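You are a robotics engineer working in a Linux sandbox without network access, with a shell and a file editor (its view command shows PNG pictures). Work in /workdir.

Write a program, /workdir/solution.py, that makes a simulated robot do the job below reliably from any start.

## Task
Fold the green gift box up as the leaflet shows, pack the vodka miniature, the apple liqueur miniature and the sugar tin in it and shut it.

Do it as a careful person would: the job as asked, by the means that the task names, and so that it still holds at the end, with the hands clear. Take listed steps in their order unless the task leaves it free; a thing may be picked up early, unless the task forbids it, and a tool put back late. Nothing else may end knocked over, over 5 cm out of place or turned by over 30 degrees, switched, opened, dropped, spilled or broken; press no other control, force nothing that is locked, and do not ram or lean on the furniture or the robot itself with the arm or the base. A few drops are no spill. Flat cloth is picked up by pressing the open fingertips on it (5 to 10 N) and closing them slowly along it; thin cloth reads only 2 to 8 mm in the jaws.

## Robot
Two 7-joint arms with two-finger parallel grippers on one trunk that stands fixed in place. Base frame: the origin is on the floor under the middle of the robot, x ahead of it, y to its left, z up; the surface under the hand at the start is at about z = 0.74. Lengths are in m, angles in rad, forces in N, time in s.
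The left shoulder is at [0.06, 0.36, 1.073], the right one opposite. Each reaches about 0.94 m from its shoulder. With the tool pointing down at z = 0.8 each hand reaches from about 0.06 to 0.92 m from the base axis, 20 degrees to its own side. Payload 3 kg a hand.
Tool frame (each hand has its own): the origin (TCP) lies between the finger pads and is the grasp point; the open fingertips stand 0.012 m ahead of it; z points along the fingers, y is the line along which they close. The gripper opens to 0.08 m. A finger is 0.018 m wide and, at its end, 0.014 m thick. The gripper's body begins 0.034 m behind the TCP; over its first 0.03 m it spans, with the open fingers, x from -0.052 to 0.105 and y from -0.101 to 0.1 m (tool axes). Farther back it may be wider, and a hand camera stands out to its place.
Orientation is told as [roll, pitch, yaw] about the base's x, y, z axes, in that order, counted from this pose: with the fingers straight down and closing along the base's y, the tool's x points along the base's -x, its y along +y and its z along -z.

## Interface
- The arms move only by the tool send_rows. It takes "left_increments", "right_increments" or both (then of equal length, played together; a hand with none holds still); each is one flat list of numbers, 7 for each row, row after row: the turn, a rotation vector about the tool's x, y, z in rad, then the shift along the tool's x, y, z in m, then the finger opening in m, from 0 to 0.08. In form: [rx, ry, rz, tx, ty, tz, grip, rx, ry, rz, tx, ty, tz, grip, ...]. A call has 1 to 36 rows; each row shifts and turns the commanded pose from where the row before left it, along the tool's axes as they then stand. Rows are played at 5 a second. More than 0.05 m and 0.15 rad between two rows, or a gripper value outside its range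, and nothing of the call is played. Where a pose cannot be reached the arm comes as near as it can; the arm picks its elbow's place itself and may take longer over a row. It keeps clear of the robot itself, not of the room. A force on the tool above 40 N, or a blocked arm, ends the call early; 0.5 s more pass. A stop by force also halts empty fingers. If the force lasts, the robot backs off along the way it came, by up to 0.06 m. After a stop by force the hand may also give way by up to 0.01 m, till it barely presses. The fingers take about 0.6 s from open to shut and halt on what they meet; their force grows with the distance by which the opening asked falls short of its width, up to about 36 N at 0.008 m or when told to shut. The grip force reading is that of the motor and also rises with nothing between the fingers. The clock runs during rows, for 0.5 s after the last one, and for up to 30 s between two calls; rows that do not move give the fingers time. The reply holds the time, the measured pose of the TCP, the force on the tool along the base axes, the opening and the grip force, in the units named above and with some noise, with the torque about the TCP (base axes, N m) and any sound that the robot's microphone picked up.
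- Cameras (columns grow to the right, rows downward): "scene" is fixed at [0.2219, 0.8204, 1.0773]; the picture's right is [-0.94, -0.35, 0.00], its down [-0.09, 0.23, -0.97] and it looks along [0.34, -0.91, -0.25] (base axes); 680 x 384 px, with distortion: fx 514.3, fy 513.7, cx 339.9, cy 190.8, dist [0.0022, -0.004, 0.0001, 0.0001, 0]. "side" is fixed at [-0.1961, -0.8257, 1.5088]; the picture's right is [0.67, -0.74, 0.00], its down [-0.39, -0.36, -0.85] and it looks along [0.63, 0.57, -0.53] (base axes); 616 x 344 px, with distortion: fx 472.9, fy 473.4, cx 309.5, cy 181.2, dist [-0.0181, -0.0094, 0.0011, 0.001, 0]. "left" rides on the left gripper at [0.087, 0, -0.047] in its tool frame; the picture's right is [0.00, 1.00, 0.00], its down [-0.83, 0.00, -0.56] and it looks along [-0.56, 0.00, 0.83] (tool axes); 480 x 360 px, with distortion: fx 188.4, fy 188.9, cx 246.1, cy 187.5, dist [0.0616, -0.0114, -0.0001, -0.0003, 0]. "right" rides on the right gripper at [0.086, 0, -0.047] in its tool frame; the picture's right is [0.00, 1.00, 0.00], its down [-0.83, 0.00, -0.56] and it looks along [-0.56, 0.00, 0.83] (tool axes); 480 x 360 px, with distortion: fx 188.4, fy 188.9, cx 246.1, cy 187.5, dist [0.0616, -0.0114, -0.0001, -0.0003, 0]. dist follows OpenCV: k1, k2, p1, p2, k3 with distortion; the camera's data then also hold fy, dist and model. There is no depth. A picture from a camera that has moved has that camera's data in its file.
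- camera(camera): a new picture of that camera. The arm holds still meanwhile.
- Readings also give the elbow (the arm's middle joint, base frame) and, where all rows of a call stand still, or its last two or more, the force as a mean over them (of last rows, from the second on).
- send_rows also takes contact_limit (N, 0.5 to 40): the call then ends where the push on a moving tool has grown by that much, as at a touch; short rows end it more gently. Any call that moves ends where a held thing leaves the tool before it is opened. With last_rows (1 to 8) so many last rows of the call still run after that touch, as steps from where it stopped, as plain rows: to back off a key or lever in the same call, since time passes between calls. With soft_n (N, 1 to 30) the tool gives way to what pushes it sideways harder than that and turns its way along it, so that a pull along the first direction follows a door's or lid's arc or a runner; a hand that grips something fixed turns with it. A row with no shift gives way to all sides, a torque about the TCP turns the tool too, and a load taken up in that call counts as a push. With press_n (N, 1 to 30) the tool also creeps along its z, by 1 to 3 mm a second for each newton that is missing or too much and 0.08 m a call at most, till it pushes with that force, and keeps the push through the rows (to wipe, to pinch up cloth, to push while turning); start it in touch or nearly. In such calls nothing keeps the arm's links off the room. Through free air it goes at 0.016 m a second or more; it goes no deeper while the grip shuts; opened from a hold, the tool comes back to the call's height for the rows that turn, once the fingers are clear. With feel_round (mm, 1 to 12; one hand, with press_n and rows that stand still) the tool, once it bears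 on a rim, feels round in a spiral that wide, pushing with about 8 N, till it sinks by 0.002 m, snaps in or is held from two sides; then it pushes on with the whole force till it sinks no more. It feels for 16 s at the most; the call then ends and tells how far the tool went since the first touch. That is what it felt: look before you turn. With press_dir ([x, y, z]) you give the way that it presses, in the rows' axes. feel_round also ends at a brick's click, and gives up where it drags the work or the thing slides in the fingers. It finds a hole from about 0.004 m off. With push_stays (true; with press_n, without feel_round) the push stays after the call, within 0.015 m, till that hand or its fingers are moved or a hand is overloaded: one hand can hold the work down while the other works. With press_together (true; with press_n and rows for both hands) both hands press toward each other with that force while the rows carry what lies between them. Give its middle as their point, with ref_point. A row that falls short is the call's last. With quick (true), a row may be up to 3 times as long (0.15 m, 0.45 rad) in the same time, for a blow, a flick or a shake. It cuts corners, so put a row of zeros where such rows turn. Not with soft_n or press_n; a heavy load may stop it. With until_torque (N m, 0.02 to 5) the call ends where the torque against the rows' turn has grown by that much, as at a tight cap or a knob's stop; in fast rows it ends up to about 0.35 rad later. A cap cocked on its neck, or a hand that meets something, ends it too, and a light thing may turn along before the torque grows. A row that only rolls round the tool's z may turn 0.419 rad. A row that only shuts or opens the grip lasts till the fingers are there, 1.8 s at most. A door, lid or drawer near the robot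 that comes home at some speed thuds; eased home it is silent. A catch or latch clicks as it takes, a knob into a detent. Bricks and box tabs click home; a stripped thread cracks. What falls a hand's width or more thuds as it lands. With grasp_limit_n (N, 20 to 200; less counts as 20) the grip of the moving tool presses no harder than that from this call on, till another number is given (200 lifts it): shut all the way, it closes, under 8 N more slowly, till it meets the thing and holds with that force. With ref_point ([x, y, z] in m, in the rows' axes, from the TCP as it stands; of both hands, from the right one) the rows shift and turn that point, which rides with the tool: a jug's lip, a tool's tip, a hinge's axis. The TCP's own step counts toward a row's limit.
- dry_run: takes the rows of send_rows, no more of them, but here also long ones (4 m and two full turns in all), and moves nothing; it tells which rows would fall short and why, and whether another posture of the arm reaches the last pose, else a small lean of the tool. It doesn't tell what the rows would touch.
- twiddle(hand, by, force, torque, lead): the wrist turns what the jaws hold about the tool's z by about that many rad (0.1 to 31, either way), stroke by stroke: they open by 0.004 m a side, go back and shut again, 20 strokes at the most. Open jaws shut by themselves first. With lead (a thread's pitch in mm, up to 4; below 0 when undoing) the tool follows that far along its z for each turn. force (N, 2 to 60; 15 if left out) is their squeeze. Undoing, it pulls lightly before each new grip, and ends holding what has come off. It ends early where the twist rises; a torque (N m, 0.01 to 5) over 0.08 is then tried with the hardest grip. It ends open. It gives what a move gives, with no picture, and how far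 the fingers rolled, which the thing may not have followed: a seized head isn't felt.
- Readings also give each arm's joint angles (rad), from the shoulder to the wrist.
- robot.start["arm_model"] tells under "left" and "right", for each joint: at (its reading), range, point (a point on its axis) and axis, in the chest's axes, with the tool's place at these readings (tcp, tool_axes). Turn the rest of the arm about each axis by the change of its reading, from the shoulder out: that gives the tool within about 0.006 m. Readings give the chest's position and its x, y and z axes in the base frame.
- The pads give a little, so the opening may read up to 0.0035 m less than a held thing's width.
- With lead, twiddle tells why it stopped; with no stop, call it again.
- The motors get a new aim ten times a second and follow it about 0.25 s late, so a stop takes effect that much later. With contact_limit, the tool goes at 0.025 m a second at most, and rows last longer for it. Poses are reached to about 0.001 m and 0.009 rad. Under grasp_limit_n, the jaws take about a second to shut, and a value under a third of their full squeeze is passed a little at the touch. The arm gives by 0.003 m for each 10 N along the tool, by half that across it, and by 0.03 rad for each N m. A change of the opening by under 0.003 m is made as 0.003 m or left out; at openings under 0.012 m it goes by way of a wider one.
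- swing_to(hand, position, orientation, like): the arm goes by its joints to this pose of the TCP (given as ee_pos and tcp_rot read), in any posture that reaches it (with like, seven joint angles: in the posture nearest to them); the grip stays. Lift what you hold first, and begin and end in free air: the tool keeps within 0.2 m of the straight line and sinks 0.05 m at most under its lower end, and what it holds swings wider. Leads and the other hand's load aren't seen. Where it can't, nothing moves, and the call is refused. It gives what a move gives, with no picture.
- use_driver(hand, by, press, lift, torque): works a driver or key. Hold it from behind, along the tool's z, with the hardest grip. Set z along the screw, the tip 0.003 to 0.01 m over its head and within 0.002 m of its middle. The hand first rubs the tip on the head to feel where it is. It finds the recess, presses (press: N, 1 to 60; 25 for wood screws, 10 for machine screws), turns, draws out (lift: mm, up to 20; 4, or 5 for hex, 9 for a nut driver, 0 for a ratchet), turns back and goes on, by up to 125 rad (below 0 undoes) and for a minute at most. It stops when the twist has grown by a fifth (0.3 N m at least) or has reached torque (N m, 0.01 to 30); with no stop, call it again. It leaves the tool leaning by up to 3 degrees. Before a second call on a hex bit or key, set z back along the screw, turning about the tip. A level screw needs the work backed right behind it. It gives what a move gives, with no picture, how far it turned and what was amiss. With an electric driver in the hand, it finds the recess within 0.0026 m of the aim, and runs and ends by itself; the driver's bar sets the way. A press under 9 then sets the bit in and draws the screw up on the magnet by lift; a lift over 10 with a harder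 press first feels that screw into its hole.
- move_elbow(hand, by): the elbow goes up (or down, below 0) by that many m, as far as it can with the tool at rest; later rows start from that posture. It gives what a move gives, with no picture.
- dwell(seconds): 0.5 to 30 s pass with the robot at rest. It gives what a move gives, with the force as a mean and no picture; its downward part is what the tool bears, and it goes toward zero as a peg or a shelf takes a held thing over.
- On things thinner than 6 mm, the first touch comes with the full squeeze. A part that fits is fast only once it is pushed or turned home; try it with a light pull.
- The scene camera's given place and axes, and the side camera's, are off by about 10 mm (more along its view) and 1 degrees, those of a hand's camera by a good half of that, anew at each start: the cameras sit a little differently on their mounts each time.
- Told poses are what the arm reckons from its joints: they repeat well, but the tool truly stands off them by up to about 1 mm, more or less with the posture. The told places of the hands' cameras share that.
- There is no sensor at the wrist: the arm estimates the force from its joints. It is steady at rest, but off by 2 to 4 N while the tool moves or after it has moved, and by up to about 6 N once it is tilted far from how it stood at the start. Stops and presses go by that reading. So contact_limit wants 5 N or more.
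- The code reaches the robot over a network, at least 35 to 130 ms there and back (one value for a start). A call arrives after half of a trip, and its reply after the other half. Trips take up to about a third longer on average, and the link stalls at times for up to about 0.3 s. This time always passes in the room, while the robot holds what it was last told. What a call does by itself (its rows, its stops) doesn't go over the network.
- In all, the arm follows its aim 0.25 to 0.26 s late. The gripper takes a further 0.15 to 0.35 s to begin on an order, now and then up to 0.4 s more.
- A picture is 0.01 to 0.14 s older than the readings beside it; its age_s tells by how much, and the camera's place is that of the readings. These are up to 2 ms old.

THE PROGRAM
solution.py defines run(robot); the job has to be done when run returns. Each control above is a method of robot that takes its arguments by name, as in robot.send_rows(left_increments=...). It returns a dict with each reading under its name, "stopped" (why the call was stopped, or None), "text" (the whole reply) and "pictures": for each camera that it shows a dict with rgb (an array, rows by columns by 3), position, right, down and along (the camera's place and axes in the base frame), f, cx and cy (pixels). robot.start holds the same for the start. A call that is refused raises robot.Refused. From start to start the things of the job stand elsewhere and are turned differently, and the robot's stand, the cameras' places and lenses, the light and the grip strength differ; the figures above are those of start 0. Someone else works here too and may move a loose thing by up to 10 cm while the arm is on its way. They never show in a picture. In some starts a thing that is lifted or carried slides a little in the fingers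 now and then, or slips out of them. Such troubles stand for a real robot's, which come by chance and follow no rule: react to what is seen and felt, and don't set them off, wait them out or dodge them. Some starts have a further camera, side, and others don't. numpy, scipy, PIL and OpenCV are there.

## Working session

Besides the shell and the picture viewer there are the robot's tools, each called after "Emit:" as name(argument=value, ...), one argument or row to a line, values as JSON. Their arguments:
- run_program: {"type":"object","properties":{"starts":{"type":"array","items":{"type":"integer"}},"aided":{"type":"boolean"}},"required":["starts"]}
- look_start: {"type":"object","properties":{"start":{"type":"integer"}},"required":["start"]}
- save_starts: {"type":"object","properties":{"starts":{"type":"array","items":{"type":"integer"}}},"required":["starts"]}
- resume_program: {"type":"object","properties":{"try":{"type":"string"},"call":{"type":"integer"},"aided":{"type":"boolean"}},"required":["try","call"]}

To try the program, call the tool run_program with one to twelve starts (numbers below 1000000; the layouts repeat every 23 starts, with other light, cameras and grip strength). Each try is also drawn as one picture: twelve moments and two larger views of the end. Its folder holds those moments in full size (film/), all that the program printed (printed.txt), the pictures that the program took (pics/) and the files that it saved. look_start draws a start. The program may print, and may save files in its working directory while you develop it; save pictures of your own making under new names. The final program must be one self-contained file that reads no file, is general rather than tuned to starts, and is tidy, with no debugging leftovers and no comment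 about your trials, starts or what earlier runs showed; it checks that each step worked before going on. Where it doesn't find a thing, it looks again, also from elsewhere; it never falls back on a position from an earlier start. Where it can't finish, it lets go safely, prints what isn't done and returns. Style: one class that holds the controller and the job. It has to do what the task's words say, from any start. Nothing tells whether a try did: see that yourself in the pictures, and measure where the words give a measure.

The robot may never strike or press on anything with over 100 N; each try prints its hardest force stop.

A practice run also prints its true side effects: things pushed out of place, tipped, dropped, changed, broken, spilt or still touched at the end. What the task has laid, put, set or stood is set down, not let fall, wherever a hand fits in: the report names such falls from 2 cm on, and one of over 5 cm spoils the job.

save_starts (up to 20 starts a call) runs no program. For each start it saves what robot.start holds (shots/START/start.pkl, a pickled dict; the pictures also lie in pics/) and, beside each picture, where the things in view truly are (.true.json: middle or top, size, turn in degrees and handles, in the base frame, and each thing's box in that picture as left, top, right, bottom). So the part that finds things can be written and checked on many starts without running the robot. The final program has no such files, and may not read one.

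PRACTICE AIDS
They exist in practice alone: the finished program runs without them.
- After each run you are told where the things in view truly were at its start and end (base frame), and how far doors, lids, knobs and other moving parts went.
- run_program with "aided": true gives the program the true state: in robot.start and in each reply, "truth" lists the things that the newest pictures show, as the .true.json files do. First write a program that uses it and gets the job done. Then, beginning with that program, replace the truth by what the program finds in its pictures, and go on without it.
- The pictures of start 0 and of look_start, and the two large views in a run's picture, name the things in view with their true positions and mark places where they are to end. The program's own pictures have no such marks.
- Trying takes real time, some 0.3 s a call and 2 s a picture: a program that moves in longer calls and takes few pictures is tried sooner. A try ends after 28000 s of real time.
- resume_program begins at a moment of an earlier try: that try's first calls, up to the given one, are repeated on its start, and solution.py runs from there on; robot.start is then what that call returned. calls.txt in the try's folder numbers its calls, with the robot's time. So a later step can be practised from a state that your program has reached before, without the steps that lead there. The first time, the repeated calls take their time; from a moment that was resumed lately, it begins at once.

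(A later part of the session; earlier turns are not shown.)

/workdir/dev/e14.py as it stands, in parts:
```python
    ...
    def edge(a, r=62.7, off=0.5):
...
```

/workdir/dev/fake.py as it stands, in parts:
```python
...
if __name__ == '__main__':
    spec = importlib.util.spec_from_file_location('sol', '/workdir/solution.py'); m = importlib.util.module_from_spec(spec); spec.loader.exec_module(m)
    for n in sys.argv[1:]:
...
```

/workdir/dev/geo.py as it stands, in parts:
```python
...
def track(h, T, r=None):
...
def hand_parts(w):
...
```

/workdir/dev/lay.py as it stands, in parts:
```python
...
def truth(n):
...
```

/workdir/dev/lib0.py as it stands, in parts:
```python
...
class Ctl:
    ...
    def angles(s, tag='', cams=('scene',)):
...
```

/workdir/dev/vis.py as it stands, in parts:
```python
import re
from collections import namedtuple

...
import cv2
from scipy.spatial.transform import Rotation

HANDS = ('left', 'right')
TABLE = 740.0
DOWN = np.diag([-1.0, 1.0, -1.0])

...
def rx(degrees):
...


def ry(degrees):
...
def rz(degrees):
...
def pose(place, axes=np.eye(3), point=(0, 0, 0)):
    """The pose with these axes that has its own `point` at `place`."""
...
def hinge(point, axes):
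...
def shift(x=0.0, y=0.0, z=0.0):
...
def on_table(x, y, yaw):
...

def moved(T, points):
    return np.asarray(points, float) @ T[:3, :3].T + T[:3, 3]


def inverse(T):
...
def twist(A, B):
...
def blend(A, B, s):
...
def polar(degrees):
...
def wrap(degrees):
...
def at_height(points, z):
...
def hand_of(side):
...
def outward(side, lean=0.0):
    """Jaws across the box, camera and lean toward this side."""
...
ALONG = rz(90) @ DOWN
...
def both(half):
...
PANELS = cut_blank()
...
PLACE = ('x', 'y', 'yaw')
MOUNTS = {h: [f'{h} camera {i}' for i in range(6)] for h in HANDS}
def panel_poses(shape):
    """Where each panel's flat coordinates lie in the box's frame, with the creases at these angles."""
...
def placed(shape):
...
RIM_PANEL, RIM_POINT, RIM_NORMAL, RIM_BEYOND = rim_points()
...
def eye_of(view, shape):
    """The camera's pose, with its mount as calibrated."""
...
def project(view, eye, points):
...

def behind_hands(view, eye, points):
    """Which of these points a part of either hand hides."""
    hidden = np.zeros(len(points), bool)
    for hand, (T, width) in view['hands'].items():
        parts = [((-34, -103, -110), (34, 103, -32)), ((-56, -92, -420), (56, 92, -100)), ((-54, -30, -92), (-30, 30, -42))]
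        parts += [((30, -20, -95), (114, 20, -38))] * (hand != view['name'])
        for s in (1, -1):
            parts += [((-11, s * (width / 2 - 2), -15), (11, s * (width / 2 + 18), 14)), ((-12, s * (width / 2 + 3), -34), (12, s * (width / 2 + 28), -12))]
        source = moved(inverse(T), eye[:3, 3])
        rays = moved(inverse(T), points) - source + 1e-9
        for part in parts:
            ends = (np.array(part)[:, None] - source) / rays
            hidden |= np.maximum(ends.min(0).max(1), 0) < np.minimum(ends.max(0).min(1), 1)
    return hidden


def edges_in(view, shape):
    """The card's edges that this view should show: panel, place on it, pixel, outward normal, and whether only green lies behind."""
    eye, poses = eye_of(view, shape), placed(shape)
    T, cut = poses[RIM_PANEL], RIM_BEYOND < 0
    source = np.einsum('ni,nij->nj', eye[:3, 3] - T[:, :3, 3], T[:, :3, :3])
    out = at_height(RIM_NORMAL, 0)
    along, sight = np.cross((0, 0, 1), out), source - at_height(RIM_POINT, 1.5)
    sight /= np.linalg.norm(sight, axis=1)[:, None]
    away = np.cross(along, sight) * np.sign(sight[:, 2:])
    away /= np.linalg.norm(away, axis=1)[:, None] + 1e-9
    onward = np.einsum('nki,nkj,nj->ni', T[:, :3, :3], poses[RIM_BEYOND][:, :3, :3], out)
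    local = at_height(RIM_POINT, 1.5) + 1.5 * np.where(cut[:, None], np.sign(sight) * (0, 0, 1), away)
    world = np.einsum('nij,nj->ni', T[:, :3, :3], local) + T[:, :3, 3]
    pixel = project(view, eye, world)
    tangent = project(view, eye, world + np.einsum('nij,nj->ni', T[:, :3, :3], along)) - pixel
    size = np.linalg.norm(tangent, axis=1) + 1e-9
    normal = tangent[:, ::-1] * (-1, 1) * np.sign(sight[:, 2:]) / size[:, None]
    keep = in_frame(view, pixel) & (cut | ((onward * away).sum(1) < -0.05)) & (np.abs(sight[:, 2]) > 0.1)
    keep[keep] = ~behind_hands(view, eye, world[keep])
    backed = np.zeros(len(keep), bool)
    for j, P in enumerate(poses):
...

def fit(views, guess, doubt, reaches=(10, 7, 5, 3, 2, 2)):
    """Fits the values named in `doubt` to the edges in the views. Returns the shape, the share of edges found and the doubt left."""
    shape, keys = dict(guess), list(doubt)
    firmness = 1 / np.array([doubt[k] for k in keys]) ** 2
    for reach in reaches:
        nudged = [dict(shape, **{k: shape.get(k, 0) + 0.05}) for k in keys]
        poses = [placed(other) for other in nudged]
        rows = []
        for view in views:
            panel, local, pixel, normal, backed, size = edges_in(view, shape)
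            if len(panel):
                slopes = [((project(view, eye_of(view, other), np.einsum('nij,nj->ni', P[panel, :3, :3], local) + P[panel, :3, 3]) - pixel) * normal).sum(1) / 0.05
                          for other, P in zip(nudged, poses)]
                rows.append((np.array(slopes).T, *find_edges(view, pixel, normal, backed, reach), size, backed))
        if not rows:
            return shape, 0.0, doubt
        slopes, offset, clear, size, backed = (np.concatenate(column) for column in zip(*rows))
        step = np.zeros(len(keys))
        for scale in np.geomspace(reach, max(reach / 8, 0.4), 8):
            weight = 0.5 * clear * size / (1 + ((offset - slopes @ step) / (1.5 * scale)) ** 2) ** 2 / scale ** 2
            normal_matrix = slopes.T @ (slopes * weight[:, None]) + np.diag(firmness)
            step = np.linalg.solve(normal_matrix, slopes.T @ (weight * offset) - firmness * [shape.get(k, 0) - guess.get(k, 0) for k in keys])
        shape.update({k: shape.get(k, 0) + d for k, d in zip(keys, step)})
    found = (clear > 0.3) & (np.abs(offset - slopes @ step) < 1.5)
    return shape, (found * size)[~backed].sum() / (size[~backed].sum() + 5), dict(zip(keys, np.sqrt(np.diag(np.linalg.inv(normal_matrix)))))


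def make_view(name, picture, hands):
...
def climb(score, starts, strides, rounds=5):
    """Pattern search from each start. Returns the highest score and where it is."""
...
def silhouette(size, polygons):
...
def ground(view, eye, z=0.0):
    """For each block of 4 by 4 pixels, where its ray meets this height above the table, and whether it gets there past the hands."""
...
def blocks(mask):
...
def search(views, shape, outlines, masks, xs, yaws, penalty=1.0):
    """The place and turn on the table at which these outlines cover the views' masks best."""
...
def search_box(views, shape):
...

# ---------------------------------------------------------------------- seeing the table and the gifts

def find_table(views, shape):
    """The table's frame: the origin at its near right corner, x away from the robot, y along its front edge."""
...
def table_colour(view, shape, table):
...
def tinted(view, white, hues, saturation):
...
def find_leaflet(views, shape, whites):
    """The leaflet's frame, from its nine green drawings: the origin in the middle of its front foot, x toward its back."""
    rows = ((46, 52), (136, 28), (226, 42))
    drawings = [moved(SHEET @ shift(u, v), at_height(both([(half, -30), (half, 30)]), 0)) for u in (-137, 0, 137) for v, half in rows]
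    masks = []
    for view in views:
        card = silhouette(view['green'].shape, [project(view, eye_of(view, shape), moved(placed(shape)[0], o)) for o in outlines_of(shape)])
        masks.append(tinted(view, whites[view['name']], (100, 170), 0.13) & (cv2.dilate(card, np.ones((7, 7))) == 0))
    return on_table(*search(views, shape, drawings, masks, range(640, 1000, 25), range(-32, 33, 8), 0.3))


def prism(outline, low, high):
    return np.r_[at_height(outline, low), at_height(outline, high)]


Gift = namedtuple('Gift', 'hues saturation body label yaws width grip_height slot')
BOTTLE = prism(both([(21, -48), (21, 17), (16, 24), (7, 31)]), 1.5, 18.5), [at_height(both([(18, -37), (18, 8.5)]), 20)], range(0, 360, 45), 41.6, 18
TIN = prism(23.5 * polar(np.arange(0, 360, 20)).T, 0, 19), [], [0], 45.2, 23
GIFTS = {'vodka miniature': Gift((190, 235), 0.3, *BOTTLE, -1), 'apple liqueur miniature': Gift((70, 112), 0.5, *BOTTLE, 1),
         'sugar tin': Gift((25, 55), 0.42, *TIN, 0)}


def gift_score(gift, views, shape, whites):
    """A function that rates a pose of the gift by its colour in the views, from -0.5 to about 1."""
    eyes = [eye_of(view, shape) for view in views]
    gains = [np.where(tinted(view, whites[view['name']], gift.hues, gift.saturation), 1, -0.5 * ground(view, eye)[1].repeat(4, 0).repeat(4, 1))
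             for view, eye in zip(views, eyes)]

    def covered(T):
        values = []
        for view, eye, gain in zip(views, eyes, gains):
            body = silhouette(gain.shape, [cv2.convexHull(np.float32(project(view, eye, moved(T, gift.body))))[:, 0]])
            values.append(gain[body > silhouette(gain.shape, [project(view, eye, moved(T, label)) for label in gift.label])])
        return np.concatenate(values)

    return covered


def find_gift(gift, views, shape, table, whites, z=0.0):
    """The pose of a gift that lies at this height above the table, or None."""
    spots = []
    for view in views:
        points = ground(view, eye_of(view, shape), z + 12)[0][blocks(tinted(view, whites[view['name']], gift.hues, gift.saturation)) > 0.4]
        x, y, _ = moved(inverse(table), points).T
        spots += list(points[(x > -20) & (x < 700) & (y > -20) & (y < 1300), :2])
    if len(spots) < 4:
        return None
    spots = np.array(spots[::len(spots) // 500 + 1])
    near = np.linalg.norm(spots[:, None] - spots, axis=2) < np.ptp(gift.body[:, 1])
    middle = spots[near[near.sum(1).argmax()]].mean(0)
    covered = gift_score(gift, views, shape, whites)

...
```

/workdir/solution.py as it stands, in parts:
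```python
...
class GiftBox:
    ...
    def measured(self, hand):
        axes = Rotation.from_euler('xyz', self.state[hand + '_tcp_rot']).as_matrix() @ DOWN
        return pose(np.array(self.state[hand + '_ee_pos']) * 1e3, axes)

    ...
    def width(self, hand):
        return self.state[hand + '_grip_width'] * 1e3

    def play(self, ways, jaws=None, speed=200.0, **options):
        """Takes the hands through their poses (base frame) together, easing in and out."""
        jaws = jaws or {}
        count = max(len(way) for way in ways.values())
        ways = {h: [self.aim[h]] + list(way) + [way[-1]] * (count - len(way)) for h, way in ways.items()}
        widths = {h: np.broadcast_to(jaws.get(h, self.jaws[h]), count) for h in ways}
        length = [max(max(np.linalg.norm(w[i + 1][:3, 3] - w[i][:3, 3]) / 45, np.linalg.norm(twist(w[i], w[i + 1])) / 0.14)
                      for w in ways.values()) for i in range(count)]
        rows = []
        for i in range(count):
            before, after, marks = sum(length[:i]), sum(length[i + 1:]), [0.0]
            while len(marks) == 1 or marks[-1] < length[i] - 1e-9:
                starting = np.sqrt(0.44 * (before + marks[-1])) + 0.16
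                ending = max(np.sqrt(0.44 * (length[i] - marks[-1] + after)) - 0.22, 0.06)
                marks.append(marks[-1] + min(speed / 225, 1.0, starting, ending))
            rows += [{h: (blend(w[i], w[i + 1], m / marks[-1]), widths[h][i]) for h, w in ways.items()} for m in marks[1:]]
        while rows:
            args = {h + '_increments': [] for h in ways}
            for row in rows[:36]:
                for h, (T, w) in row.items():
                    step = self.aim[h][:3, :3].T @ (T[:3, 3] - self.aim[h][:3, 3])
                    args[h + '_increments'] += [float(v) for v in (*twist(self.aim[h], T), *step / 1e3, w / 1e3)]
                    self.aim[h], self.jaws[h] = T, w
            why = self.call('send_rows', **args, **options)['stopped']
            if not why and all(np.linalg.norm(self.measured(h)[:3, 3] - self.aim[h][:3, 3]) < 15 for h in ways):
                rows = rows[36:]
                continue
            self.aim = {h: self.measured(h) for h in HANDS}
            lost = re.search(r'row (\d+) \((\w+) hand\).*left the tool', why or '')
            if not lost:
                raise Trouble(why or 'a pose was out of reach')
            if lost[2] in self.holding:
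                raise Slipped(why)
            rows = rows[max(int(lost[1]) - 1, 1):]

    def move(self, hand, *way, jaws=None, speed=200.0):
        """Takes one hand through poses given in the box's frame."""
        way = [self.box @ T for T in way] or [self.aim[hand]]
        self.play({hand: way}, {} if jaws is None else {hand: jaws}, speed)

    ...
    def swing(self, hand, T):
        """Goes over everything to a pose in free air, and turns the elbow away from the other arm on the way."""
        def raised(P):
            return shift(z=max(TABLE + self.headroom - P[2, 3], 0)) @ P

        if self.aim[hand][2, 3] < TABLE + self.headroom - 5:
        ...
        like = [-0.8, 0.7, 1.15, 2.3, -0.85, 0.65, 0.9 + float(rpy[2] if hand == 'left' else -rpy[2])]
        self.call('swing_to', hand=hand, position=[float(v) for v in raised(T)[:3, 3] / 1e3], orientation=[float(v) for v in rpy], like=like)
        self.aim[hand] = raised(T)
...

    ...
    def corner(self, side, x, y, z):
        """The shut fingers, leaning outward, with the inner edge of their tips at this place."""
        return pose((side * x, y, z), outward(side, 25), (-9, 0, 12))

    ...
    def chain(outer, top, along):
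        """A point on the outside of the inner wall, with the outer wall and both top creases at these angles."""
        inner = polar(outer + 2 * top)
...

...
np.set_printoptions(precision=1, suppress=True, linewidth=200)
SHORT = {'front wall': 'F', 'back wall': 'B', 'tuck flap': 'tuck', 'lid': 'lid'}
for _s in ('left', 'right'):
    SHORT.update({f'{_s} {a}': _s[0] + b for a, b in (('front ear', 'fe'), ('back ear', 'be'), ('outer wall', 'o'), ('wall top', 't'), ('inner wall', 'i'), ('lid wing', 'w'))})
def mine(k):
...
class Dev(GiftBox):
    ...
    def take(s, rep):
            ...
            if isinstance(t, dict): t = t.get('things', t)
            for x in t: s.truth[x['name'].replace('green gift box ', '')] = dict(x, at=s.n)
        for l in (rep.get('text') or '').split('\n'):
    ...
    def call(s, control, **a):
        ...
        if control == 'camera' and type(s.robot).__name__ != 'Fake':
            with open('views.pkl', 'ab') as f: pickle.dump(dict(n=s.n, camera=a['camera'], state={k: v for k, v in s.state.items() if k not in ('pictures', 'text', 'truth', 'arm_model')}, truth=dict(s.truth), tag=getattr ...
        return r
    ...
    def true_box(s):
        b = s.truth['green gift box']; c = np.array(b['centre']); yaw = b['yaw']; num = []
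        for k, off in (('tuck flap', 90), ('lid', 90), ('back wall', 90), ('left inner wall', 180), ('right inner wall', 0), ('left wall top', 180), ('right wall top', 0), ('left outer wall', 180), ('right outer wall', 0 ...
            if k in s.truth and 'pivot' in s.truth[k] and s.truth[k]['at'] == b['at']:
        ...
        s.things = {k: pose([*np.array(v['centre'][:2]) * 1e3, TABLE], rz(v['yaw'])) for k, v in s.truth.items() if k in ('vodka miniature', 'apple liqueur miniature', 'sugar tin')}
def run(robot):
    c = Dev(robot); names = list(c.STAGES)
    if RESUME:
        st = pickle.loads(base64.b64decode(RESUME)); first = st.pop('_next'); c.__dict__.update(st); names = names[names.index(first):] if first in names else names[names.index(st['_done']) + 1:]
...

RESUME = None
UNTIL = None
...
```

View /workdir/v/m.png

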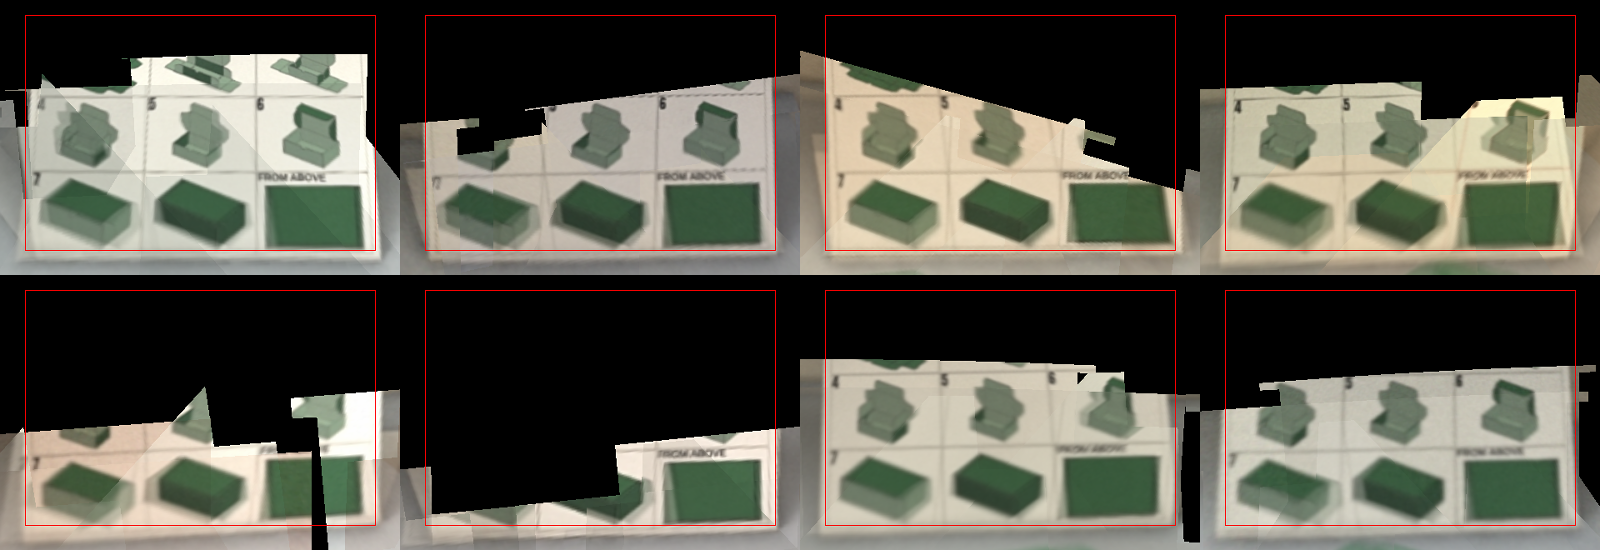

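```bash
cd /workdir && sed -i 's/rows = ((46, 52), (136, 28), (226, 42))/rows = ((54, 52), (146, 28), (236, 42))/; s/range(-32, 33, 8), 0.3/range(-40, 41, 8), 0.3/' dev/vis.py
for n in 13 9 6 16; do echo $n; cut -c1-170 runs/054_start$n/printed.txt | head -14; done; cut -c1-150 runs/052_start15/printed.txt
```

```text
13
#21 above: box[0 0 1]  | l w=80.0 F=[0 0 1] r w=76.0 F=[-1 -1  0]
#25 holder: box[ 0 -1  2]  | l w=80.0 F=[-3 -4 12] r w=76.0 F=[ 0 -2  0]
touch [ -79.6 -134.5   -2.     1. ] [0.8 0.9 0.3] stop [-130.3  122.1    0.9    1. ]
free [ -80.4 -130.3   -1.4    1. ] [ 0.   0.  -1.9]
pre [ -80.6 -123.    -1.     1. ] [-7.2 -3.2  0.8]
#32 lift 6: box[0 2 2] F=3.7 | l w=79.6 F=[-1  4 10] r w=75.3 F=[ 0 -5 -3]
#36 lift 14: box[0 2 3] F=5.7 B=1.6 | l w=79.6 F=[-1  4 10] r w=75.3 F=[-1 -5 -4]
#40 lift 28: box[0 3 6] F=10.0 B=3.7 | l w=79.6 F=[ 0  5 12] r w=74.9 F=[  3 -10  -4]
#44 lift 45: box[0 4 3] F=33.8 B=1.1 | l w=79.2 F=[-1  7 10] r w=74.9 F=[  3 -11  -1]
#48 held: box[0 5 2] F=36.0 B=0.5 | l w=79.2 F=[-1  7 10] r w=75.3 F=[ 3 -9 -2]
#52 rest: box[0 3 2] F=15.4 | l w=79.6 F=[-1  2 12] r w=76.0 F=[0 1 0]
9
#21 above: box[0 0 1]  | l w=80.1 F=[-1  1  0] r w=75.9 F=[0 0 0]
#25 holder: box[0 0 2]  | l w=80.1 F=[-1  1 11] r w=75.9 F=[0 0 0]
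touch [ -79.6 -134.6   -0.9    1. ] [-0.8 -0.2 -0.7] stop [-129.2  121.1    0.2    1. ]
free [ -79.2 -129.5   -0.3    1. ] [ 0.6  0.  -0.6]
pre [ -79.7 -123.     0.3    1. ] [-5.3 -0.1  0.8]
#32 lift 6: box[1 2 2] F=3.4 | l w=79.0 F=[-1  3 10] r w=74.9 F=[ 0 -5 -1]
#36 lift 14: box[1 3 3] F=5.8 B=1.7 | l w=79.3 F=[-2  4 13] r w=74.9 F=[ 0 -3 -2]
#40 lift 28: box[1 3 5] F=11.1 B=3.5 | l w=79.0 F=[-2  6 13] r w=73.8 F=[ 3 -9 -2]
#44 lift 45: box[0 4 2] F=36.3 B=0.4 | l w=79.0 F=[-1  7 11] r w=74.1 F=[ 2 -8  0]
#48 held: box[0 4 2] F=37.8 | l w=79.0 F=[-2  7 11] r w=74.1 F=[ 2 -7  0]
#52 rest: box[1 4 2] F=16.6 | l w=79.8 F=[-2  5 11] r w=75.9 F=[ 0  2 -1]
6
#21 above: box[0 0 1]  | l w=80.1 F=[-1  0 -1] r w=75.9 F=[-2 -1 -2]
#25 holder: box[ 1 -1  2]  | l w=79.8 F=[-2 -1 16] r w=75.9 F=[-1 -1 -2]
touch [ -81.9 -135.5   -0.3    1. ] [-1.   0.9  0.2] stop [-132.8  121.7    0.4    1. ]
free [ -82.5 -131.7    1.3    1. ] [-1.7  0.5 -1.5]
pre [ -82.1 -124.2    1.4    1. ] [-8.6 -1.1  1.9]
#32 lift 6: box[0 1 2] F=3.9 | l w=78.8 F=[-2  1 15] r w=75.4 F=[ 0 -4 -4]
#36 lift 14: box[0 2 3] F=6.3 B=1.4 | l w=79.6 F=[-2  1 15] r w=75.4 F=[ 0 -6 -3]
#40 lift 28: box[0 2 5] F=11.3 B=3.3 | l w=79.6 F=[-1  5 14] r w=74.6 F=[ -1 -10  -2]
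#44 lift 45: box[1 4 2] F=34.3 B=0.9 | l w=79.3 F=[-2  8 12] r w=74.9 F=[ 2 -8 -1]
#48 held: box[1 4 2] F=35.9 | l w=79.3 F=[-1  7 12] r w=75.1 F=[ 1 -7 -1]
#52 rest: box[1 3 2] F=15.0 B=0.0 | l w=79.8 F=[-2  6 13] r w=75.9 F=[0 0 0]
16
#21 above: box[0 0 1]  | l w=80.0 F=[-1  1  0] r w=75.9 F=[1 0 0]
#25 holder: box[ 0 -1  2]  | l w=80.0 F=[-4  0 14] r w=75.9 F=[1 0 0]
touch [ -79.4 -133.4   -0.4    1. ] [-0.6 -1.2  0.8] stop [-131.1  121.     0.8    1. ]
free [ -79.9 -129.3    0.3    1. ] [-0.4 -0.8  0.3]
pre [ -79.7 -123.1    0.6    1. ] [-8.1 -1.4  2.5]
#32 lift 6: box[0 1 2] F=3.6 | l w=78.9 F=[-4  2 13] r w=74.7 F=[ 2 -9 -2]
#36 lift 14: box[0 1 3] F=6.5 B=1.3 | l w=78.9 F=[-4  3 14] r w=75.0 F=[ 5 -8 -3]
#40 lift 28: box[1 3 5] F=11.6 B=3.3 | l w=79.1 F=[-4  7 12] r w=74.3 F=[  2 -12  -2]
#44 lift 45: box[0 4 2] F=35.6 B=0.5 | l w=79.1 F=[-4  9 10] r w=74.5 F=[ -1 -10   1]
#48 held: box[0 4 2] F=37.3 | l w=79.4 F=[-4  8 10] r w=74.7 F=[-1 -8  1]
#52 rest: box[1 3 2] F=16.0 | l w=80.0 F=[-4  6 10] r w=75.9 F=[ 0 -2 -1]
#19 front held: box[1 4 1] F=144.6 lfe=-18.9 rfe=-18.9 | l w=80.0 F=[-1  4  9] r w=75.7 F=[-1 -4 11]
#24 front: box[1 3 2] F=85.8 lfe=-6.9 rfe=-6.9 | l w=80.0 F=[ 1  2 -2] r w=76.0 F=[0 0 0]
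== front done at call 24, t=49.8
#46 back ear held: box[0 1 2] F=89.8 rbe=145.9 | l w=2.9 F=[ 1  1 -2] r w=0.0 F=[ 0 -1  2]
#50 back ear: box[0 1 2] rbe=86.2 | l w=2.9 F=[ 1  2 -1] r w=0.0 F=[0 1 1]
#56 front ear held: box[0 1 2] rfe=146.6 | l w=2.9 F=[ 1  1 -3] r w=0.0 F=[1 0 0]
#60 front ear: box[0 1 2] rfe=86.6 | l w=2.9 F=[ 1  1 -3] r w=0.0 F=[0 1 1]
== right_flaps done at call 68, t=128.0
#87 back ear held: box[0 1 2] lbe=146.7 ro=26.7 rt=7.4 | l w=0.0 F=[ 2  3 -1] r w=2.9 F=[ 1 -1  2]
#91 back ear: box[0 1 2] lbe=86.6 | l w=0.0 F=[ 2  3 -2] r w=2.9 F=[ 0 -2  0]
#97 front ear held: box[0 1 2] lfe=146.4 | l w=0.0 F=[ 1  3 -1] r w=2.9 F=[ 1 -1  1]
#101 front ear: box[0 1 2] lfe=86.4 | l w=0.0 F=[ 3  4 -1] r w=2.9 F=[ 0 -1  1]
== left_flaps done at call 101, t=184.3
#127 back rests: box[0 0 2] B=25.5 ri=3.4 | l w=29.8 F=[ 1  1 -1] r w=2.9 F=[-1 -1  0]
== back done at call 132, t=242.8
#150 lean 1: box[-1  0  1] lbe=65.3 rfe=89.6 rbe=89.6 ro=90.0 rt=69.2 ri=110.8 | l w=2.9 F=[0 1 4] r w=9.2 F=[-1 -1  5]
#154 lean -8: box[0 0 2] rt=79.5 ri=100.8 | l w=2.9 F=[1 2 3] r w=10.7 F=[1 0 5] heard: click, click
#159 free: box[0 0 2] ri=99.5 | l w=2.9 F=[1 2 2] r w=39.6 F=[ 0 -1  1]
== right_side done at call 159, t=277.0
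#197 lean 1: box[ 0 -1  2] lfe=89.7 lbe=89.7 lo=90.1 lt=67.1 li=112.8 | l w=9.1 F=[1 3 3] r w=2.9 F=[ 1 -1  1]
#201 lean -8: box[ 0 -1  2] lt=77.8 li=102.5 | l w=10.7 F=[-1  3  6] r w=2.9 F=[ 0  0 -2]
#205 lean 1: box[ 0 -1  2] lt=75.7 li=104.5 | l w=9.4 F=[1 3 3] r w=2.9 F=[ 1 -2  2]
#209 lean -8: box[0 0 2] lt=81.1 li=99.3 | l w=10.7 F=[-2  3  1] r w=2.9 F=[ 0 -2  0] heard: click, click
#214 free: box[1 0 2] li=98.0 lw=-1.4 | l w=39.6 F=[-2  1 -1] r w=2.9 F=[ 0 -1 -1]
== left_side done at call 214, t=358.1
== pack done at call 259, t=459.6
#274 wing held: box[-1 -1  2] B=89.2 tuck=1.9 lid=-3.0 rw=153.9 | l w=2.9 F=[-2  4  0] r w=0.0 F=[ 0 -1 -2]
#278 wing: box[0 2 1] tuck=0.2 lid=-1.4 rw=91.2 | l w=2.9 F=[0 3 0] r w=0.0 F=[-2  0 -1]
#299 wing held: box[ 1 -2  2] tuck=1.7 lid=-3.0 lw=156.0 | l w=0.0 F=[ 2  5 -2] r w=2.9 F=[2 0 2]
#303 wing: box[0 2 2] tuck=-0.2 lid=-1.2 lw=92.4 | l w=0.0 F=[ 4  6 -1] r w=2.9 F=[0 1 0]
== wings done at call 303, t=546.1
#313 tuck held: box[2 9 1] tuck=95.4 lid=1.9 | l w=69.9 F=[1 6 4] r w=2.9 F=[ 1 -1 -2]
#319 tuck: box[2 9 1] B=90.0 tuck=55.2 | l w=69.9 F=[2 7 3] r w=39.9 F=[ 1 -2 -1]
== tuck done at call 319, t=582.9
#329 lid (71, 112): box[1 2 1] tuck=110.8 lid=66.9 | l w=70.1 F=[3 7 3] r w=40.8 F=[ 2 -5  2]
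#337 lid free: box[1 0 1] B=91.2 tuck=88.6 lid=91.0 | l w=69.8 F=[3 5 1] r w=60.1 F=[-1 -1 -1]
#344 end: box[1 0 1]  | l w=69.9 F=[ 0  2 -2] r w=60.1 F=[2 0 0]
== lid done at call 344, t=623.0
```

```bash
cd /workdir && cp dev/main.py dev/main_v3.py && cp dev/wrap.py dev/wrap_v3.py && python3 - <<'E'
s=open('dev/vis.py').read()
def cut(a,b,new):
    global s
    i=s.index(a); j=s.index(b,i) if b else len(s); s=s[:i]+new+s[j:]
s=s.replace("HANDS = ('left', 'right')\n","HANDS = ('left', 'right')\nSIDES = (-1, 1)\n")
s=s.replace("from scipy.spatial.transform import Rotation\n","from scipy.spatial import cKDTree\nfrom scipy.spatial.transform import Rotation\n")
cut("def behind_hands(","def edges_in(",'''def hand_parts(width):
    """Boxes round the parts of a hand in its tool frame, the camera last."""
    parts = [((-32, -103, -110), (32, 103, -33)), ((-56, -92, -420), (56, 92, -100)), ((-54, -30, -92), (-30, 30, -42))]
    for s in SIDES:
        parts += [((-11, s * (width / 2 - 2), -15), (11, s * (width / 2 + 17), 13)), ((-12, s * (width / 2 + 3), -34), (12, s * (width / 2 + 28), -12))]
    return np.sort(parts + [((30, -20, -95), (114, 20, -38))], axis=1)


def behind_hands(view, eye, points):
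    """Which of these points a part of either hand hides."""
    hidden = np.zeros(len(points), bool)
    for hand, (T, width) in view['hands'].items():
        source = moved(inverse(T), eye[:3, 3])
        rays = moved(inverse(T), points) - source + 1e-9
        for part in hand_parts(width)[:-1 if hand == view['name'] else None]:
            ends = (part[:, None] - source) / rays
            hidden |= np.maximum(ends.min(0).max(1), 0) < np.minimum(ends.max(0).min(1), 1)
    return hidden


''')
cut("def prism(",None,'''def prism(outline, low, high):
    return np.r_[at_height(outline, low), at_height(outline, high)]


Form = namedtuple('Form', 'body labels solid yaws width grips')
Gift = namedtuple('Gift', 'form hues saturation slot')
FLASK = prism(both([(21, -48), (21, 17), (16, 24), (7, 31)]), 1.5, 18.5)
DRUM = prism(23.5 * polar(np.arange(0, 360, 20)).T, 0, 19)
BOTTLE = Form(FLASK, [at_height(both([(18, -37), (18, 8.5)]), 20)], prism(both([(7, -48), (21, -48), (21, -26), (21, -4), (21, 17), (8, 48)]), 0, 20),
              range(0, 360, 45), 41.6, [pose((0, -6, 18), rz(yaw) @ DOWN) for yaw in (90, -90)])
TIN = Form(DRUM, [], DRUM, [0], 45.2, [pose((0, 0, 23), rz(yaw) @ DOWN) for yaw in range(0, 360, 15)])
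GIFTS = {'vodka miniature': Gift(BOTTLE, (190, 235), 0.3, -1), 'apple liqueur miniature': Gift(BOTTLE, (70, 112), 0.45, 1),
         'sugar tin': Gift(TIN, (25, 55), 0.38, 0)}


def fit_gift(gift, views, shape, whites, posed, starts, strides):
    """The pose posed(*values) in which the gift covers its colour in the views best, or None if too little of it shows that colour."""
    eyes = [eye_of(view, shape) for view in views]
    gains = [np.where(tinted(view, whites[view['name']], gift.hues, gift.saturation), 1, -0.5 * ground(view, eye)[1].repeat(4, 0).repeat(4, 1))
             for view, eye in zip(views, eyes)]

    def covered(values):
        T, pixels = posed(*values), []
        for view, eye, gain in zip(views, eyes, gains):
            body = silhouette(gain.shape, [cv2.convexHull(np.float32(project(view, eye, moved(T, gift.form.body))))[:, 0]])
            pixels.append(gain[body > silhouette(gain.shape, [project(view, eye, moved(T, label)) for label in gift.form.labels])])
        return np.concatenate(pixels)

    best = climb(lambda values: covered(values).sum(), starts, strides)[1]
    pixels = covered(best)
    return posed(*best) if (pixels > 0).sum() > 0.35 * len(pixels) + 20 else None


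def find_gift(gift, views, shape, table, whites, z=0.0):
    """The pose of a gift that lies at this height above the table, or None."""
    spots = []
    for view in views:
        points = ground(view, eye_of(view, shape), z + 12)[0][blocks(tinted(view, whites[view['name']], gift.hues, gift.saturation)) > 0.4]
        x, y, _ = moved(inverse(table), points).T
        spots += list(points[(x > -20) & (x < 700) & (y > -20) & (y < 1300), :2])
    if len(spots) < 4:
        return None
    spots = np.array(spots[::len(spots) // 500 + 1])
    near = np.linalg.norm(spots[:, None] - spots, axis=2) < np.ptp(gift.form.body[:, 1])
    middle = spots[near[near.sum(1).argmax()]].mean(0)
    centred = shift(y=-(gift.form.body[:, 1].max() + gift.form.body[:, 1].min()) / 2, z=z)
    return fit_gift(gift, views, shape, whites, lambda *place: on_table(*place) @ centred, [(*middle, yaw) for yaw in gift.form.yaws], (8, 8, 16))


# ---------------------------------------------------------------------- making room

HUB = shift(y=46)
SHOULDERS = {'left': np.array([60, 360, 1073]), 'right': np.array([60, -360, 1073])}
STAND = np.array([(165, y, TABLE) for y in range(-500, 500, 20)])
TENT = np.array([(x, y, 275 - 2.75 * abs(x - 100)) for x in steps(0, 200, 8) for y in steps(-212, 212, 18)])
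TENT_FOOT = TENT[(TENT[:, 0] == 0) | (np.abs(TENT[:, 1]) == 212)]
GAP_MAP = 2 * cv2.distanceTransform(1 - silhouette((400, 400), [(np.array(p[3]) - HUB[:2, 3]) / 2 + 200 for p in PANELS.values()]), cv2.DIST_L2, 5)


def gaps(places, points):
    """How near the flat blank comes to these points with its hub at each of these places."""
    c, s = polar(places[:, 2])[..., None]
    dx, dy = np.moveaxis(points[:, :2] - places[:, None, :2], -1, 0)
    row, column = np.clip(np.array([c * dy - s * dx, c * dx + s * dy]) / 2 + 200.5, 0, 399).astype(int)
    return GAP_MAP[row, column].min(1)


def along_route(route):
    return np.concatenate([np.linspace(a, b, int(np.abs((b - a) / (10, 10, 2)).max()) + 2) for a, b in zip(route, route[1:])])


def plan_route(start, table, leaflet, gifts):
    """The places of the hub on the way to where both arms work well, and the gifts that lie in that way."""
    room = np.r_[STAND, moved(leaflet, TENT_FOOT)]
    solids = {name: moved(T, GIFTS[name].form.solid) for name, T in gifts.items()}

    def overhang(places, points):
        corners = np.array([moved(inverse(table) @ on_table(*place), points) for place in places])
        return np.maximum(-corners[..., :2].min((1, 2)), 0)

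    def bother(name):
        return 4 if GIFTS[name].slot else 1

    goals = np.array([(x, y, yaw) for x in range(420, 580, 8) for y in range(-60, 240, 10) for yaw in (-96, -92, -88, -84, -80)], float)
    cost = (((goals - (510, 50, -88)) / (60, 90, 6)) ** 2).sum(1) + np.linalg.norm(goals[:, :2] - start[:2], axis=1) / 200
    cost += np.maximum(18 - gaps(goals, room), 0) + overhang(goals, at_height(both([(200, -135), (200, 0)]), 0))
    goal = goals[np.argmin(cost + sum(bother(name) * (gaps(goals, solid) < 40) for name, solid in solids.items()))]

    def in_the_way(places):
        spaces = {name: gaps(places, solid) for name, solid in solids.items()}
        return [name for name, space in spaces.items() if space[3:].min() <= np.clip(space[0] - 3, 0, 10) or space[-1] < 40]

    def effort(route):
        places = along_route(route)
        space = gaps(places, room)
        return (sum(map(bother, in_the_way(places))) + max(min(space[0], 15) - space.min(), 0) + overhang(route[1:], DRUM * 5).max()
                + np.linalg.norm(np.diff(route[:, :2], axis=0), axis=1).sum() / 400 + len(route) / 10)

    pivots = [start[:2] + (x, y) for x in range(-120, 121, 20) for y in range(-100, 261, 20)]
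    start = np.r_[start[:2], goal[2] + wrap(start[2] - goal[2])]
    route = min([np.array([start, goal])] + [np.array([start, (*p, start[2]), (*p, goal[2]), goal]) for p in pivots if p[1] < 260], key=effort)
    return route, in_the_way(along_route(route))


def clearance(T, width, points):
    local = moved(inverse(T), points)
    return min(np.maximum(low - local, local - high).max(1).min() for low, high in hand_parts(width))


def strain(hand, T):
    """How far this pose lies outside what the arm reaches with ease, in mm and degrees."""
    x, y, z = moved(T, (0, 0, -207)) - SHOULDERS[hand]
    yaw = yaw_of(T @ pose((0, 0, 0), DOWN)) * (1 if hand == 'right' else -1)
    return max(305 - np.hypot(x, y), np.hypot(np.hypot(x, y) - 88, z) - 700, -95 - yaw, yaw - 170, 0)
''')
s=s.replace("space[3:].min()","space[1:].min()")
s=s.replace("def moved(T, points):","def yaw_of(T):\n    return np.degrees(np.arctan2(T[1, 0], T[0, 0]))\n\n\ndef raised(T, z):\n    return shift(z=max(z - T[2, 3], 0)) @ T\n\n\ndef moved(T, points):")
s=s.replace('''    found = (clear > 0.3) & (np.abs(offset - slopes @ step) < 1.5)
    return shape, (found * size)[~backed].sum() / (size[~backed].sum() + 5), dict(zip(keys, np.sqrt(np.diag(np.linalg.inv(normal_matrix)))))
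''','''    found = size * ((clear > 0.3) & (np.abs(offset - slopes @ step) < 1.5))
    return Fit(shape, found[~backed].sum() / (size[~backed].sum() + 5), found @ np.where(backed, 0.7, 2) - size @ np.where(backed, 0.2, 1))
''').replace("            return shape, 0.0, doubt\n","            return Fit(shape, 0.0, 0.0)\n").replace("def fit(views, guess","Fit = namedtuple('Fit', 'shape share merit')\n\n\ndef fit(views, guess").replace("the share of edges found and the doubt left","the share of edges found and a merit to rank fits by")
s=s.replace("# ---------------------------------------------------------------------- seeing the table",'''def track(views, shape, loose, changed):
    """Follows the box and its loose creases to where the views show them. The changed creases may stand at any angle."""
    def best(fits):
        return max(fits, key=lambda other: other.merit)

    doubt = dict(x=10, y=10, yaw=3, **{name: 8 if name in changed else 2 for name in loose})
    result = fit(views, shape, doubt)
    if result.share < 0.55:
        result = best([result, fit(views, search_box(views, shape), doubt)])
    for name in changed:
        rival = best(fit(views, {**result.shape, name: angle}, {name: 10}, (6, 3, 2)) for angle in range(-6, 110, 12))
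        if rival.merit > result.merit + 3:
            result = fit(views, rival.shape, doubt, (5, 3, 2, 2))
    return result


# ---------------------------------------------------------------------- seeing the table''')
open('dev/vis.py','w').write(s)
E
cat > dev/main.py <<'E'


# ---------------------------------------------------------------------- hand poses in the box's frame

def watching(side):
    return pose((side * 225, -10, 170), outward(side, 18))


def corner(side, x, y, z):
    """The shut fingers, leaning outward, with the inner edge of their tips at this place."""
    return pose((side * x, y, z), outward(side, 25), (-9, 0, 12))


def front_grip(side, x, z=51.5):
    return pose((side * x, -61.6, z), outward(side))


def front_edge(x, angle, radius, below):
    """The right hand's open jaws, with the back of one fingertip just under the front wall's middle plane."""
    c, s = polar(angle)
    return pose((x, -61.6 - radius * c - below * s, 1.5 + radius * s - below * c), outward(1), (0, -52, 12))


def ear_grip(wall, ear, lean, out=0.0):
    grip = pose((-100, 97.6, 43.5), rx(-lean) @ ALONG, (0, 0, out))
    return hinge((0, 61.6, 1.5), rx(wall)) @ hinge((-100, 0, 1.5), ry(ear - 90)) @ grip


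def on_inner_wall(wall, top, along):
    """A point on the outside of the inner wall, with the outer wall and both top creases at these angles."""
    inner = polar(wall + 2 * top)
    return (103.4, 1.5) + 62.9 * polar(wall) + 6.8 * polar(wall + top) + along * inner + 1.5 * np.array([inner[1], -inner[0]])


def tuck_grip(side, back, angle=0.0, out=0.0):
    return panel_poses({'back': back, 'tuck': angle})['tuck'] @ pose((side * 30, 286 + out, 1.5), rx(-90) @ outward(side))


KEPT = 0.6  # the share of a fold that a crease keeps once it has been held for some seconds
LOOKOUTS = ((420, 230, 380, 14), (470, 190, 340, 0), (560, 320, 340, 20), (440, 420, 340, 25))


class Trouble(Exception):
    pass


class GiftBox:
    def __init__(self, robot):
        self.robot = robot
        self.state = dict(robot.start)
        self.aim = {h: self.measured(h) for h in HANDS}
        self.jaws = {h: 80.0 for h in HANDS}
        self.holding = {}
        self.clicks = 0
        self.shape, self.loose = {}, []
        self.table = self.leaflet = None
        self.whites, self.gifts = {}, {}

    @property
    def box(self):
        return on_table(*(self.shape[k] for k in PLACE))

    # ------------------------------------------------------------------ control

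    def call(self, control, **args):
        try:
            reply = getattr(self.robot, control)(**args)
        except self.robot.Refused as refusal:
            raise Trouble(str(refusal))
        self.state.update(reply)
        self.clicks += reply.get('text', '').count('click')
        return reply

    def measured(self, hand):
        axes = Rotation.from_euler('xyz', self.state[hand + '_tcp_rot']).as_matrix() @ DOWN
        return pose(np.array(self.state[hand + '_ee_pos']) * 1e3, axes)

    def width(self, hand):
        return self.state[hand + '_grip_width'] * 1e3

    def local(self, hand):
        return inverse(self.box) @ self.aim[hand]

    def play(self, ways, jaws=None, speed=200.0):
        """Takes the hands through their poses (base frame) together, easing in and out."""
        count = max(len(way) for way in ways.values())
        ways = {h: [self.aim[h]] + list(way) + [way[-1]] * (count - len(way)) for h, way in ways.items()}
        widths = {h: np.broadcast_to((jaws or {}).get(h, self.jaws[h]), count) for h in ways}
        length = [max(max(np.linalg.norm(w[i + 1][:3, 3] - w[i][:3, 3]) / 45, np.linalg.norm(twist(w[i], w[i + 1])) / 0.14)
                      for w in ways.values()) for i in range(count)]
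        rows = []
        for i in range(count):
            before, after, marks = sum(length[:i]), sum(length[i + 1:]), [0.0]
            while len(marks) == 1 or marks[-1] < length[i] - 1e-9:
                starting = np.sqrt(0.44 * (before + marks[-1])) + 0.16
                ending = max(np.sqrt(0.44 * (length[i] - marks[-1] + after)) - 0.22, 0.06)
                marks.append(marks[-1] + min(speed / 225, 1.0, starting, ending))
            rows += [{h: (blend(w[i], w[i + 1], m / marks[-1]), widths[h][i]) for h, w in ways.items()} for m in marks[1:]]
        while rows:
            rows = rows[self.send(rows[:36]):]

    def send(self, rows):
        """Plays one call's rows and returns how many of them are done."""
        args = {h + '_increments': [] for h in rows[0]}
        for row in rows:
            for h, (T, width) in row.items():
                step = self.aim[h][:3, :3].T @ (T[:3, 3] - self.aim[h][:3, 3])
                args[h + '_increments'] += [float(v) for v in (*twist(self.aim[h], T), *step / 1e3, width / 1e3)]
                self.aim[h], self.jaws[h] = T, width
        why = self.call('send_rows', **args)['stopped']
        if not why and all(np.linalg.norm(self.measured(h)[:3, 3] - self.aim[h][:3, 3]) < 15 for h in rows[0]):
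            return len(rows)
        self.aim = {h: self.measured(h) for h in HANDS}
        brushed = re.search(r'row (\d+) \((\w+) hand\).*left the tool', why or '')
        if not brushed or brushed[2] in self.holding:
            raise Trouble(why or 'a pose was out of reach')
        return max(int(brushed[1]) - 1, 1)

    def move(self, hand, *way, jaws=None, speed=200.0):
        """Takes one hand through poses given in the box's frame."""
        self.play({hand: [self.box @ T for T in way] or [self.aim[hand]]}, {} if jaws is None else {hand: jaws}, speed)

    def swing(self, hand, T):
        """Goes to a pose in free air, and turns the elbow away from the other arm on the way."""
        rpy = Rotation.from_matrix(T[:3, :3] @ DOWN).as_euler('xyz').tolist()
        like = [-0.8, 0.7, 1.15, 2.3, -0.85, 0.65, 0.9 + (rpy[2] if hand == 'left' else -rpy[2])]
        why = self.call('swing_to', hand=hand, position=(T[:3, 3] / 1e3).tolist(), orientation=rpy, like=like)['stopped']
        self.aim[hand] = self.measured(hand) if why else T
        if why:
            raise Trouble(why)

    def fly(self, hand, T):
        """Rises above everything on the table and swings to a pose up there."""
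        if self.aim[hand][2, 3] < TABLE + 260:
            self.play({hand: [raised(self.aim[hand], TABLE + 330)]})
        self.swing(hand, raised(T, TABLE + 330))

    def come_in(self, side, T, jaws=None):
        """Steps aside from the box, turns the hand there and comes back from that side to a pose in free air."""
        hand, here, height = hand_of(side), self.local(hand_of(side)), max(T[2, 3], 170)
        self.move(hand, raised(here, 150), pose((side * 290, -30, max(here[2, 3], 170)), here[:3, :3]))
        self.swing(hand, self.box @ pose((side * 290, -30, height), T[:3, :3]))
        self.move(hand, raised(T, 150), T, jaws=jaws)

    def pinch(self, hand, name, thickness=3.0):
        self.move(hand, jaws=0)
        self.holding[hand] = name
        if abs(self.width(hand) - thickness) > 1.5 + thickness / 10:
            raise Trouble(f'the {name} is not between the fingers')

    def let_go(self, hand, width=30.0, rise=0.0):
        self.holding.pop(hand, None)
        self.play({hand: [self.aim[hand]]}, {hand: width})
        if rise:
            self.play({hand: [shift(z=rise) @ self.aim[hand]]})

    def wait(self, seconds):
        self.call('dwell', seconds=float(seconds))

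    def back_off(self):
        """Lets go of everything and draws both hands out of the work."""
        self.aim = {h: self.measured(h) for h in HANDS}
        for hand in HANDS[::-1]:
            if self.width(hand) > self.jaws[hand] + 1 or hand in self.holding:
                self.let_go(hand, min(self.width(hand) + 20, 80))
            if self.aim[hand][2, 3] < TABLE + 260:
                out = self.aim[hand] @ shift(z=-70)
                self.play({hand: [out, raised(out, TABLE + 170)]}, speed=120)

    # ------------------------------------------------------------------ looking

    def views(self, *hands):
        pictures = {h: self.call('camera', camera=h)['pictures'][h] for h in hands or HANDS}
        return [make_view(h, picture, {g: (self.measured(g), self.width(g)) for g in HANDS}) for h, picture in pictures.items()]

    def overview(self, x, y, z, lean):
        for side in SIDES:
            self.fly(hand_of(side), pose((x, -side * y, TABLE + z), ry(lean) @ DOWN))
        if min(self.jaws.values()) < 80:
            self.play({h: [self.aim[h]] for h in HANDS}, dict.fromkeys(HANDS, 80))
        return self.views()

    def look(self, *changed, views=None):
        """Brings the box's place and creases up to date. Returns how far the box has moved."""
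        self.loose += [name for name in changed if name not in self.loose]
        result, before = track(views or self.views(), self.shape, self.loose, changed), self.box
        if result.share < 0.4:
            raise Trouble('the box is not clearly seen')
        self.shape = result.shape
        return np.linalg.norm(self.box[:3, 3] - before[:3, 3]) + 100 * np.linalg.norm(twist(before, self.box))

    def angle(self, name):
        return self.shape.get(name, 0.0)

    def hover(self, poses, jaws=None):
        """Brings the hands to poses near the box, and follows it if it is no longer where it was."""
        for _ in range(3):
            self.play({h: [self.box @ T] for h, T in poses.items()}, jaws)
            if self.look() < 12:
                return
        raise Trouble('the box does not stay in its place')

    def watch(self, *changed):
        for side in SIDES:
            if hand_of(side) not in self.holding:
                self.come_in(side, watching(side), jaws=80)
        self.look(*changed)

    def spot(self, name, views, z=0.0):
        found = find_gift(GIFTS[name], views, self.shape, self.table, self.whites, z)
        if found is not None:
            self.gifts[name] = found
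        return found is not None

    def seek(self, name):
        if not any(self.spot(name, self.overview(*lookout)) for lookout in LOOKOUTS):
            raise Trouble(f'the {name} is nowhere to be seen')

    def survey(self):
        """Finds everything on the table, and calibrates both hand cameras on the flat blank."""
        views = self.overview(*LOOKOUTS[0]) + self.overview(*LOOKOUTS[1])
        shape = search_box(views, {})
        hub = (placed(shape)[0] @ HUB)[:3, 3]
        for x, y, z, yaw, lean in ((-70, 150, 150, 0, 0), (0, 190, 130, 90, 15), (0, 110, 70, 90, 0)):
            self.play({hand_of(side): [pose(hub + (x, -side * y, z), rz(side * yaw) @ ry(-lean) @ DOWN)] for side in SIDES})
            views += self.views()
        mounts = {key: 6 if i < 3 else 0.7 for keys in MOUNTS.values() for i, key in enumerate(keys)}
        self.shape, share, _ = fit(views, shape, dict(x=30, y=30, yaw=5, **mounts), (16, 12, 8, 5, 3, 2, 2))
        if share < 0.65:
            raise Trouble('the blank is not clearly seen')
        self.table = find_table(views[:2], self.shape)
        self.whites = {view['name']: table_colour(view, self.shape, self.table) for view in views[:2]}
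        self.leaflet = find_leaflet(views[:4], self.shape, self.whites)
        for name in GIFTS:
            if not self.spot(name, views[:4]):
                self.seek(name)

    # ------------------------------------------------------------------ laying the blank out

    def hub(self):
        return np.array([*(self.box @ HUB)[:2, 3], self.shape['yaw']])

    def drag_to(self, goal):
        """Slides and turns the flat blank under one fingertip corner of each hand."""
        def fingers(place, z):
            return {hand_of(side): on_table(*place) @ pose((side * 100, 0, z), outward(side, 4) @ rx(4), (9, 14, 12)) for side in SIDES}

        for _ in range(12):
            start = self.hub()
            to_go = np.r_[goal[:2] - start[:2], wrap(goal[2] - start[2])]
            if np.linalg.norm(to_go[:2]) < 7 and abs(to_go[2]) < 2.5:
                return
            stroke = to_go / max(np.ceil(abs(to_go[2]) / 36), 1)
            first = np.r_[start[:2], -90 - stroke[2] / 2]
            for hand, T in fingers(first, 90).items():
                if self.aim[hand][2, 3] > TABLE + 150:
                    self.fly(hand, T)
            self.play({h: [shift(z=60) @ T, T] for h, T in fingers(first, 8).items()}, dict.fromkeys(HANDS, 0))
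            self.play({h: [T] for h, T in fingers(first, -1).items()}, speed=15)
            self.play({h: [fingers(first + s * stroke, -1)[h] for s in steps(0.2, 1, 0.2)] for h in HANDS}, speed=80)
            self.play({h: [shift(z=20) @ self.aim[h], T] for h, T in fingers((*(first + stroke)[:2], -90), 90).items()})
            self.look()
        raise Trouble('the blank does not follow the fingers')

    def lay_out(self):
        route, in_the_way = plan_route(self.hub(), self.table, self.leaflet, self.gifts)
        swept = np.concatenate([moved(on_table(*place) @ inverse(HUB), at_height(RIM_POINT[::4], 0)) for place in along_route(route)])
        for name in in_the_way:
            self.put_aside(name, swept, 95)
        if in_the_way:
            self.look(views=self.overview(*LOOKOUTS[0]))
        for place in route[1:]:
            self.drag_to(place)

    # ------------------------------------------------------------------ folding

    def crease(self, name, least, wanted, overbend):
        """Overbends a crease, further each time, until it stays at `least` degrees or more."""
        target = wanted / KEPT
        for _ in range(4):
            if self.angle(name) >= least:
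                return
            overbend(min(target, 166))
            self.shape[name] = wanted
            self.look(name)
            if self.angle(name) > least - 12:
                target += (wanted - self.angle(name)) / KEPT
        if self.angle(name) < least - 3:
            raise Trouble(f'the {name} does not stay folded')

    def pry_front(self):
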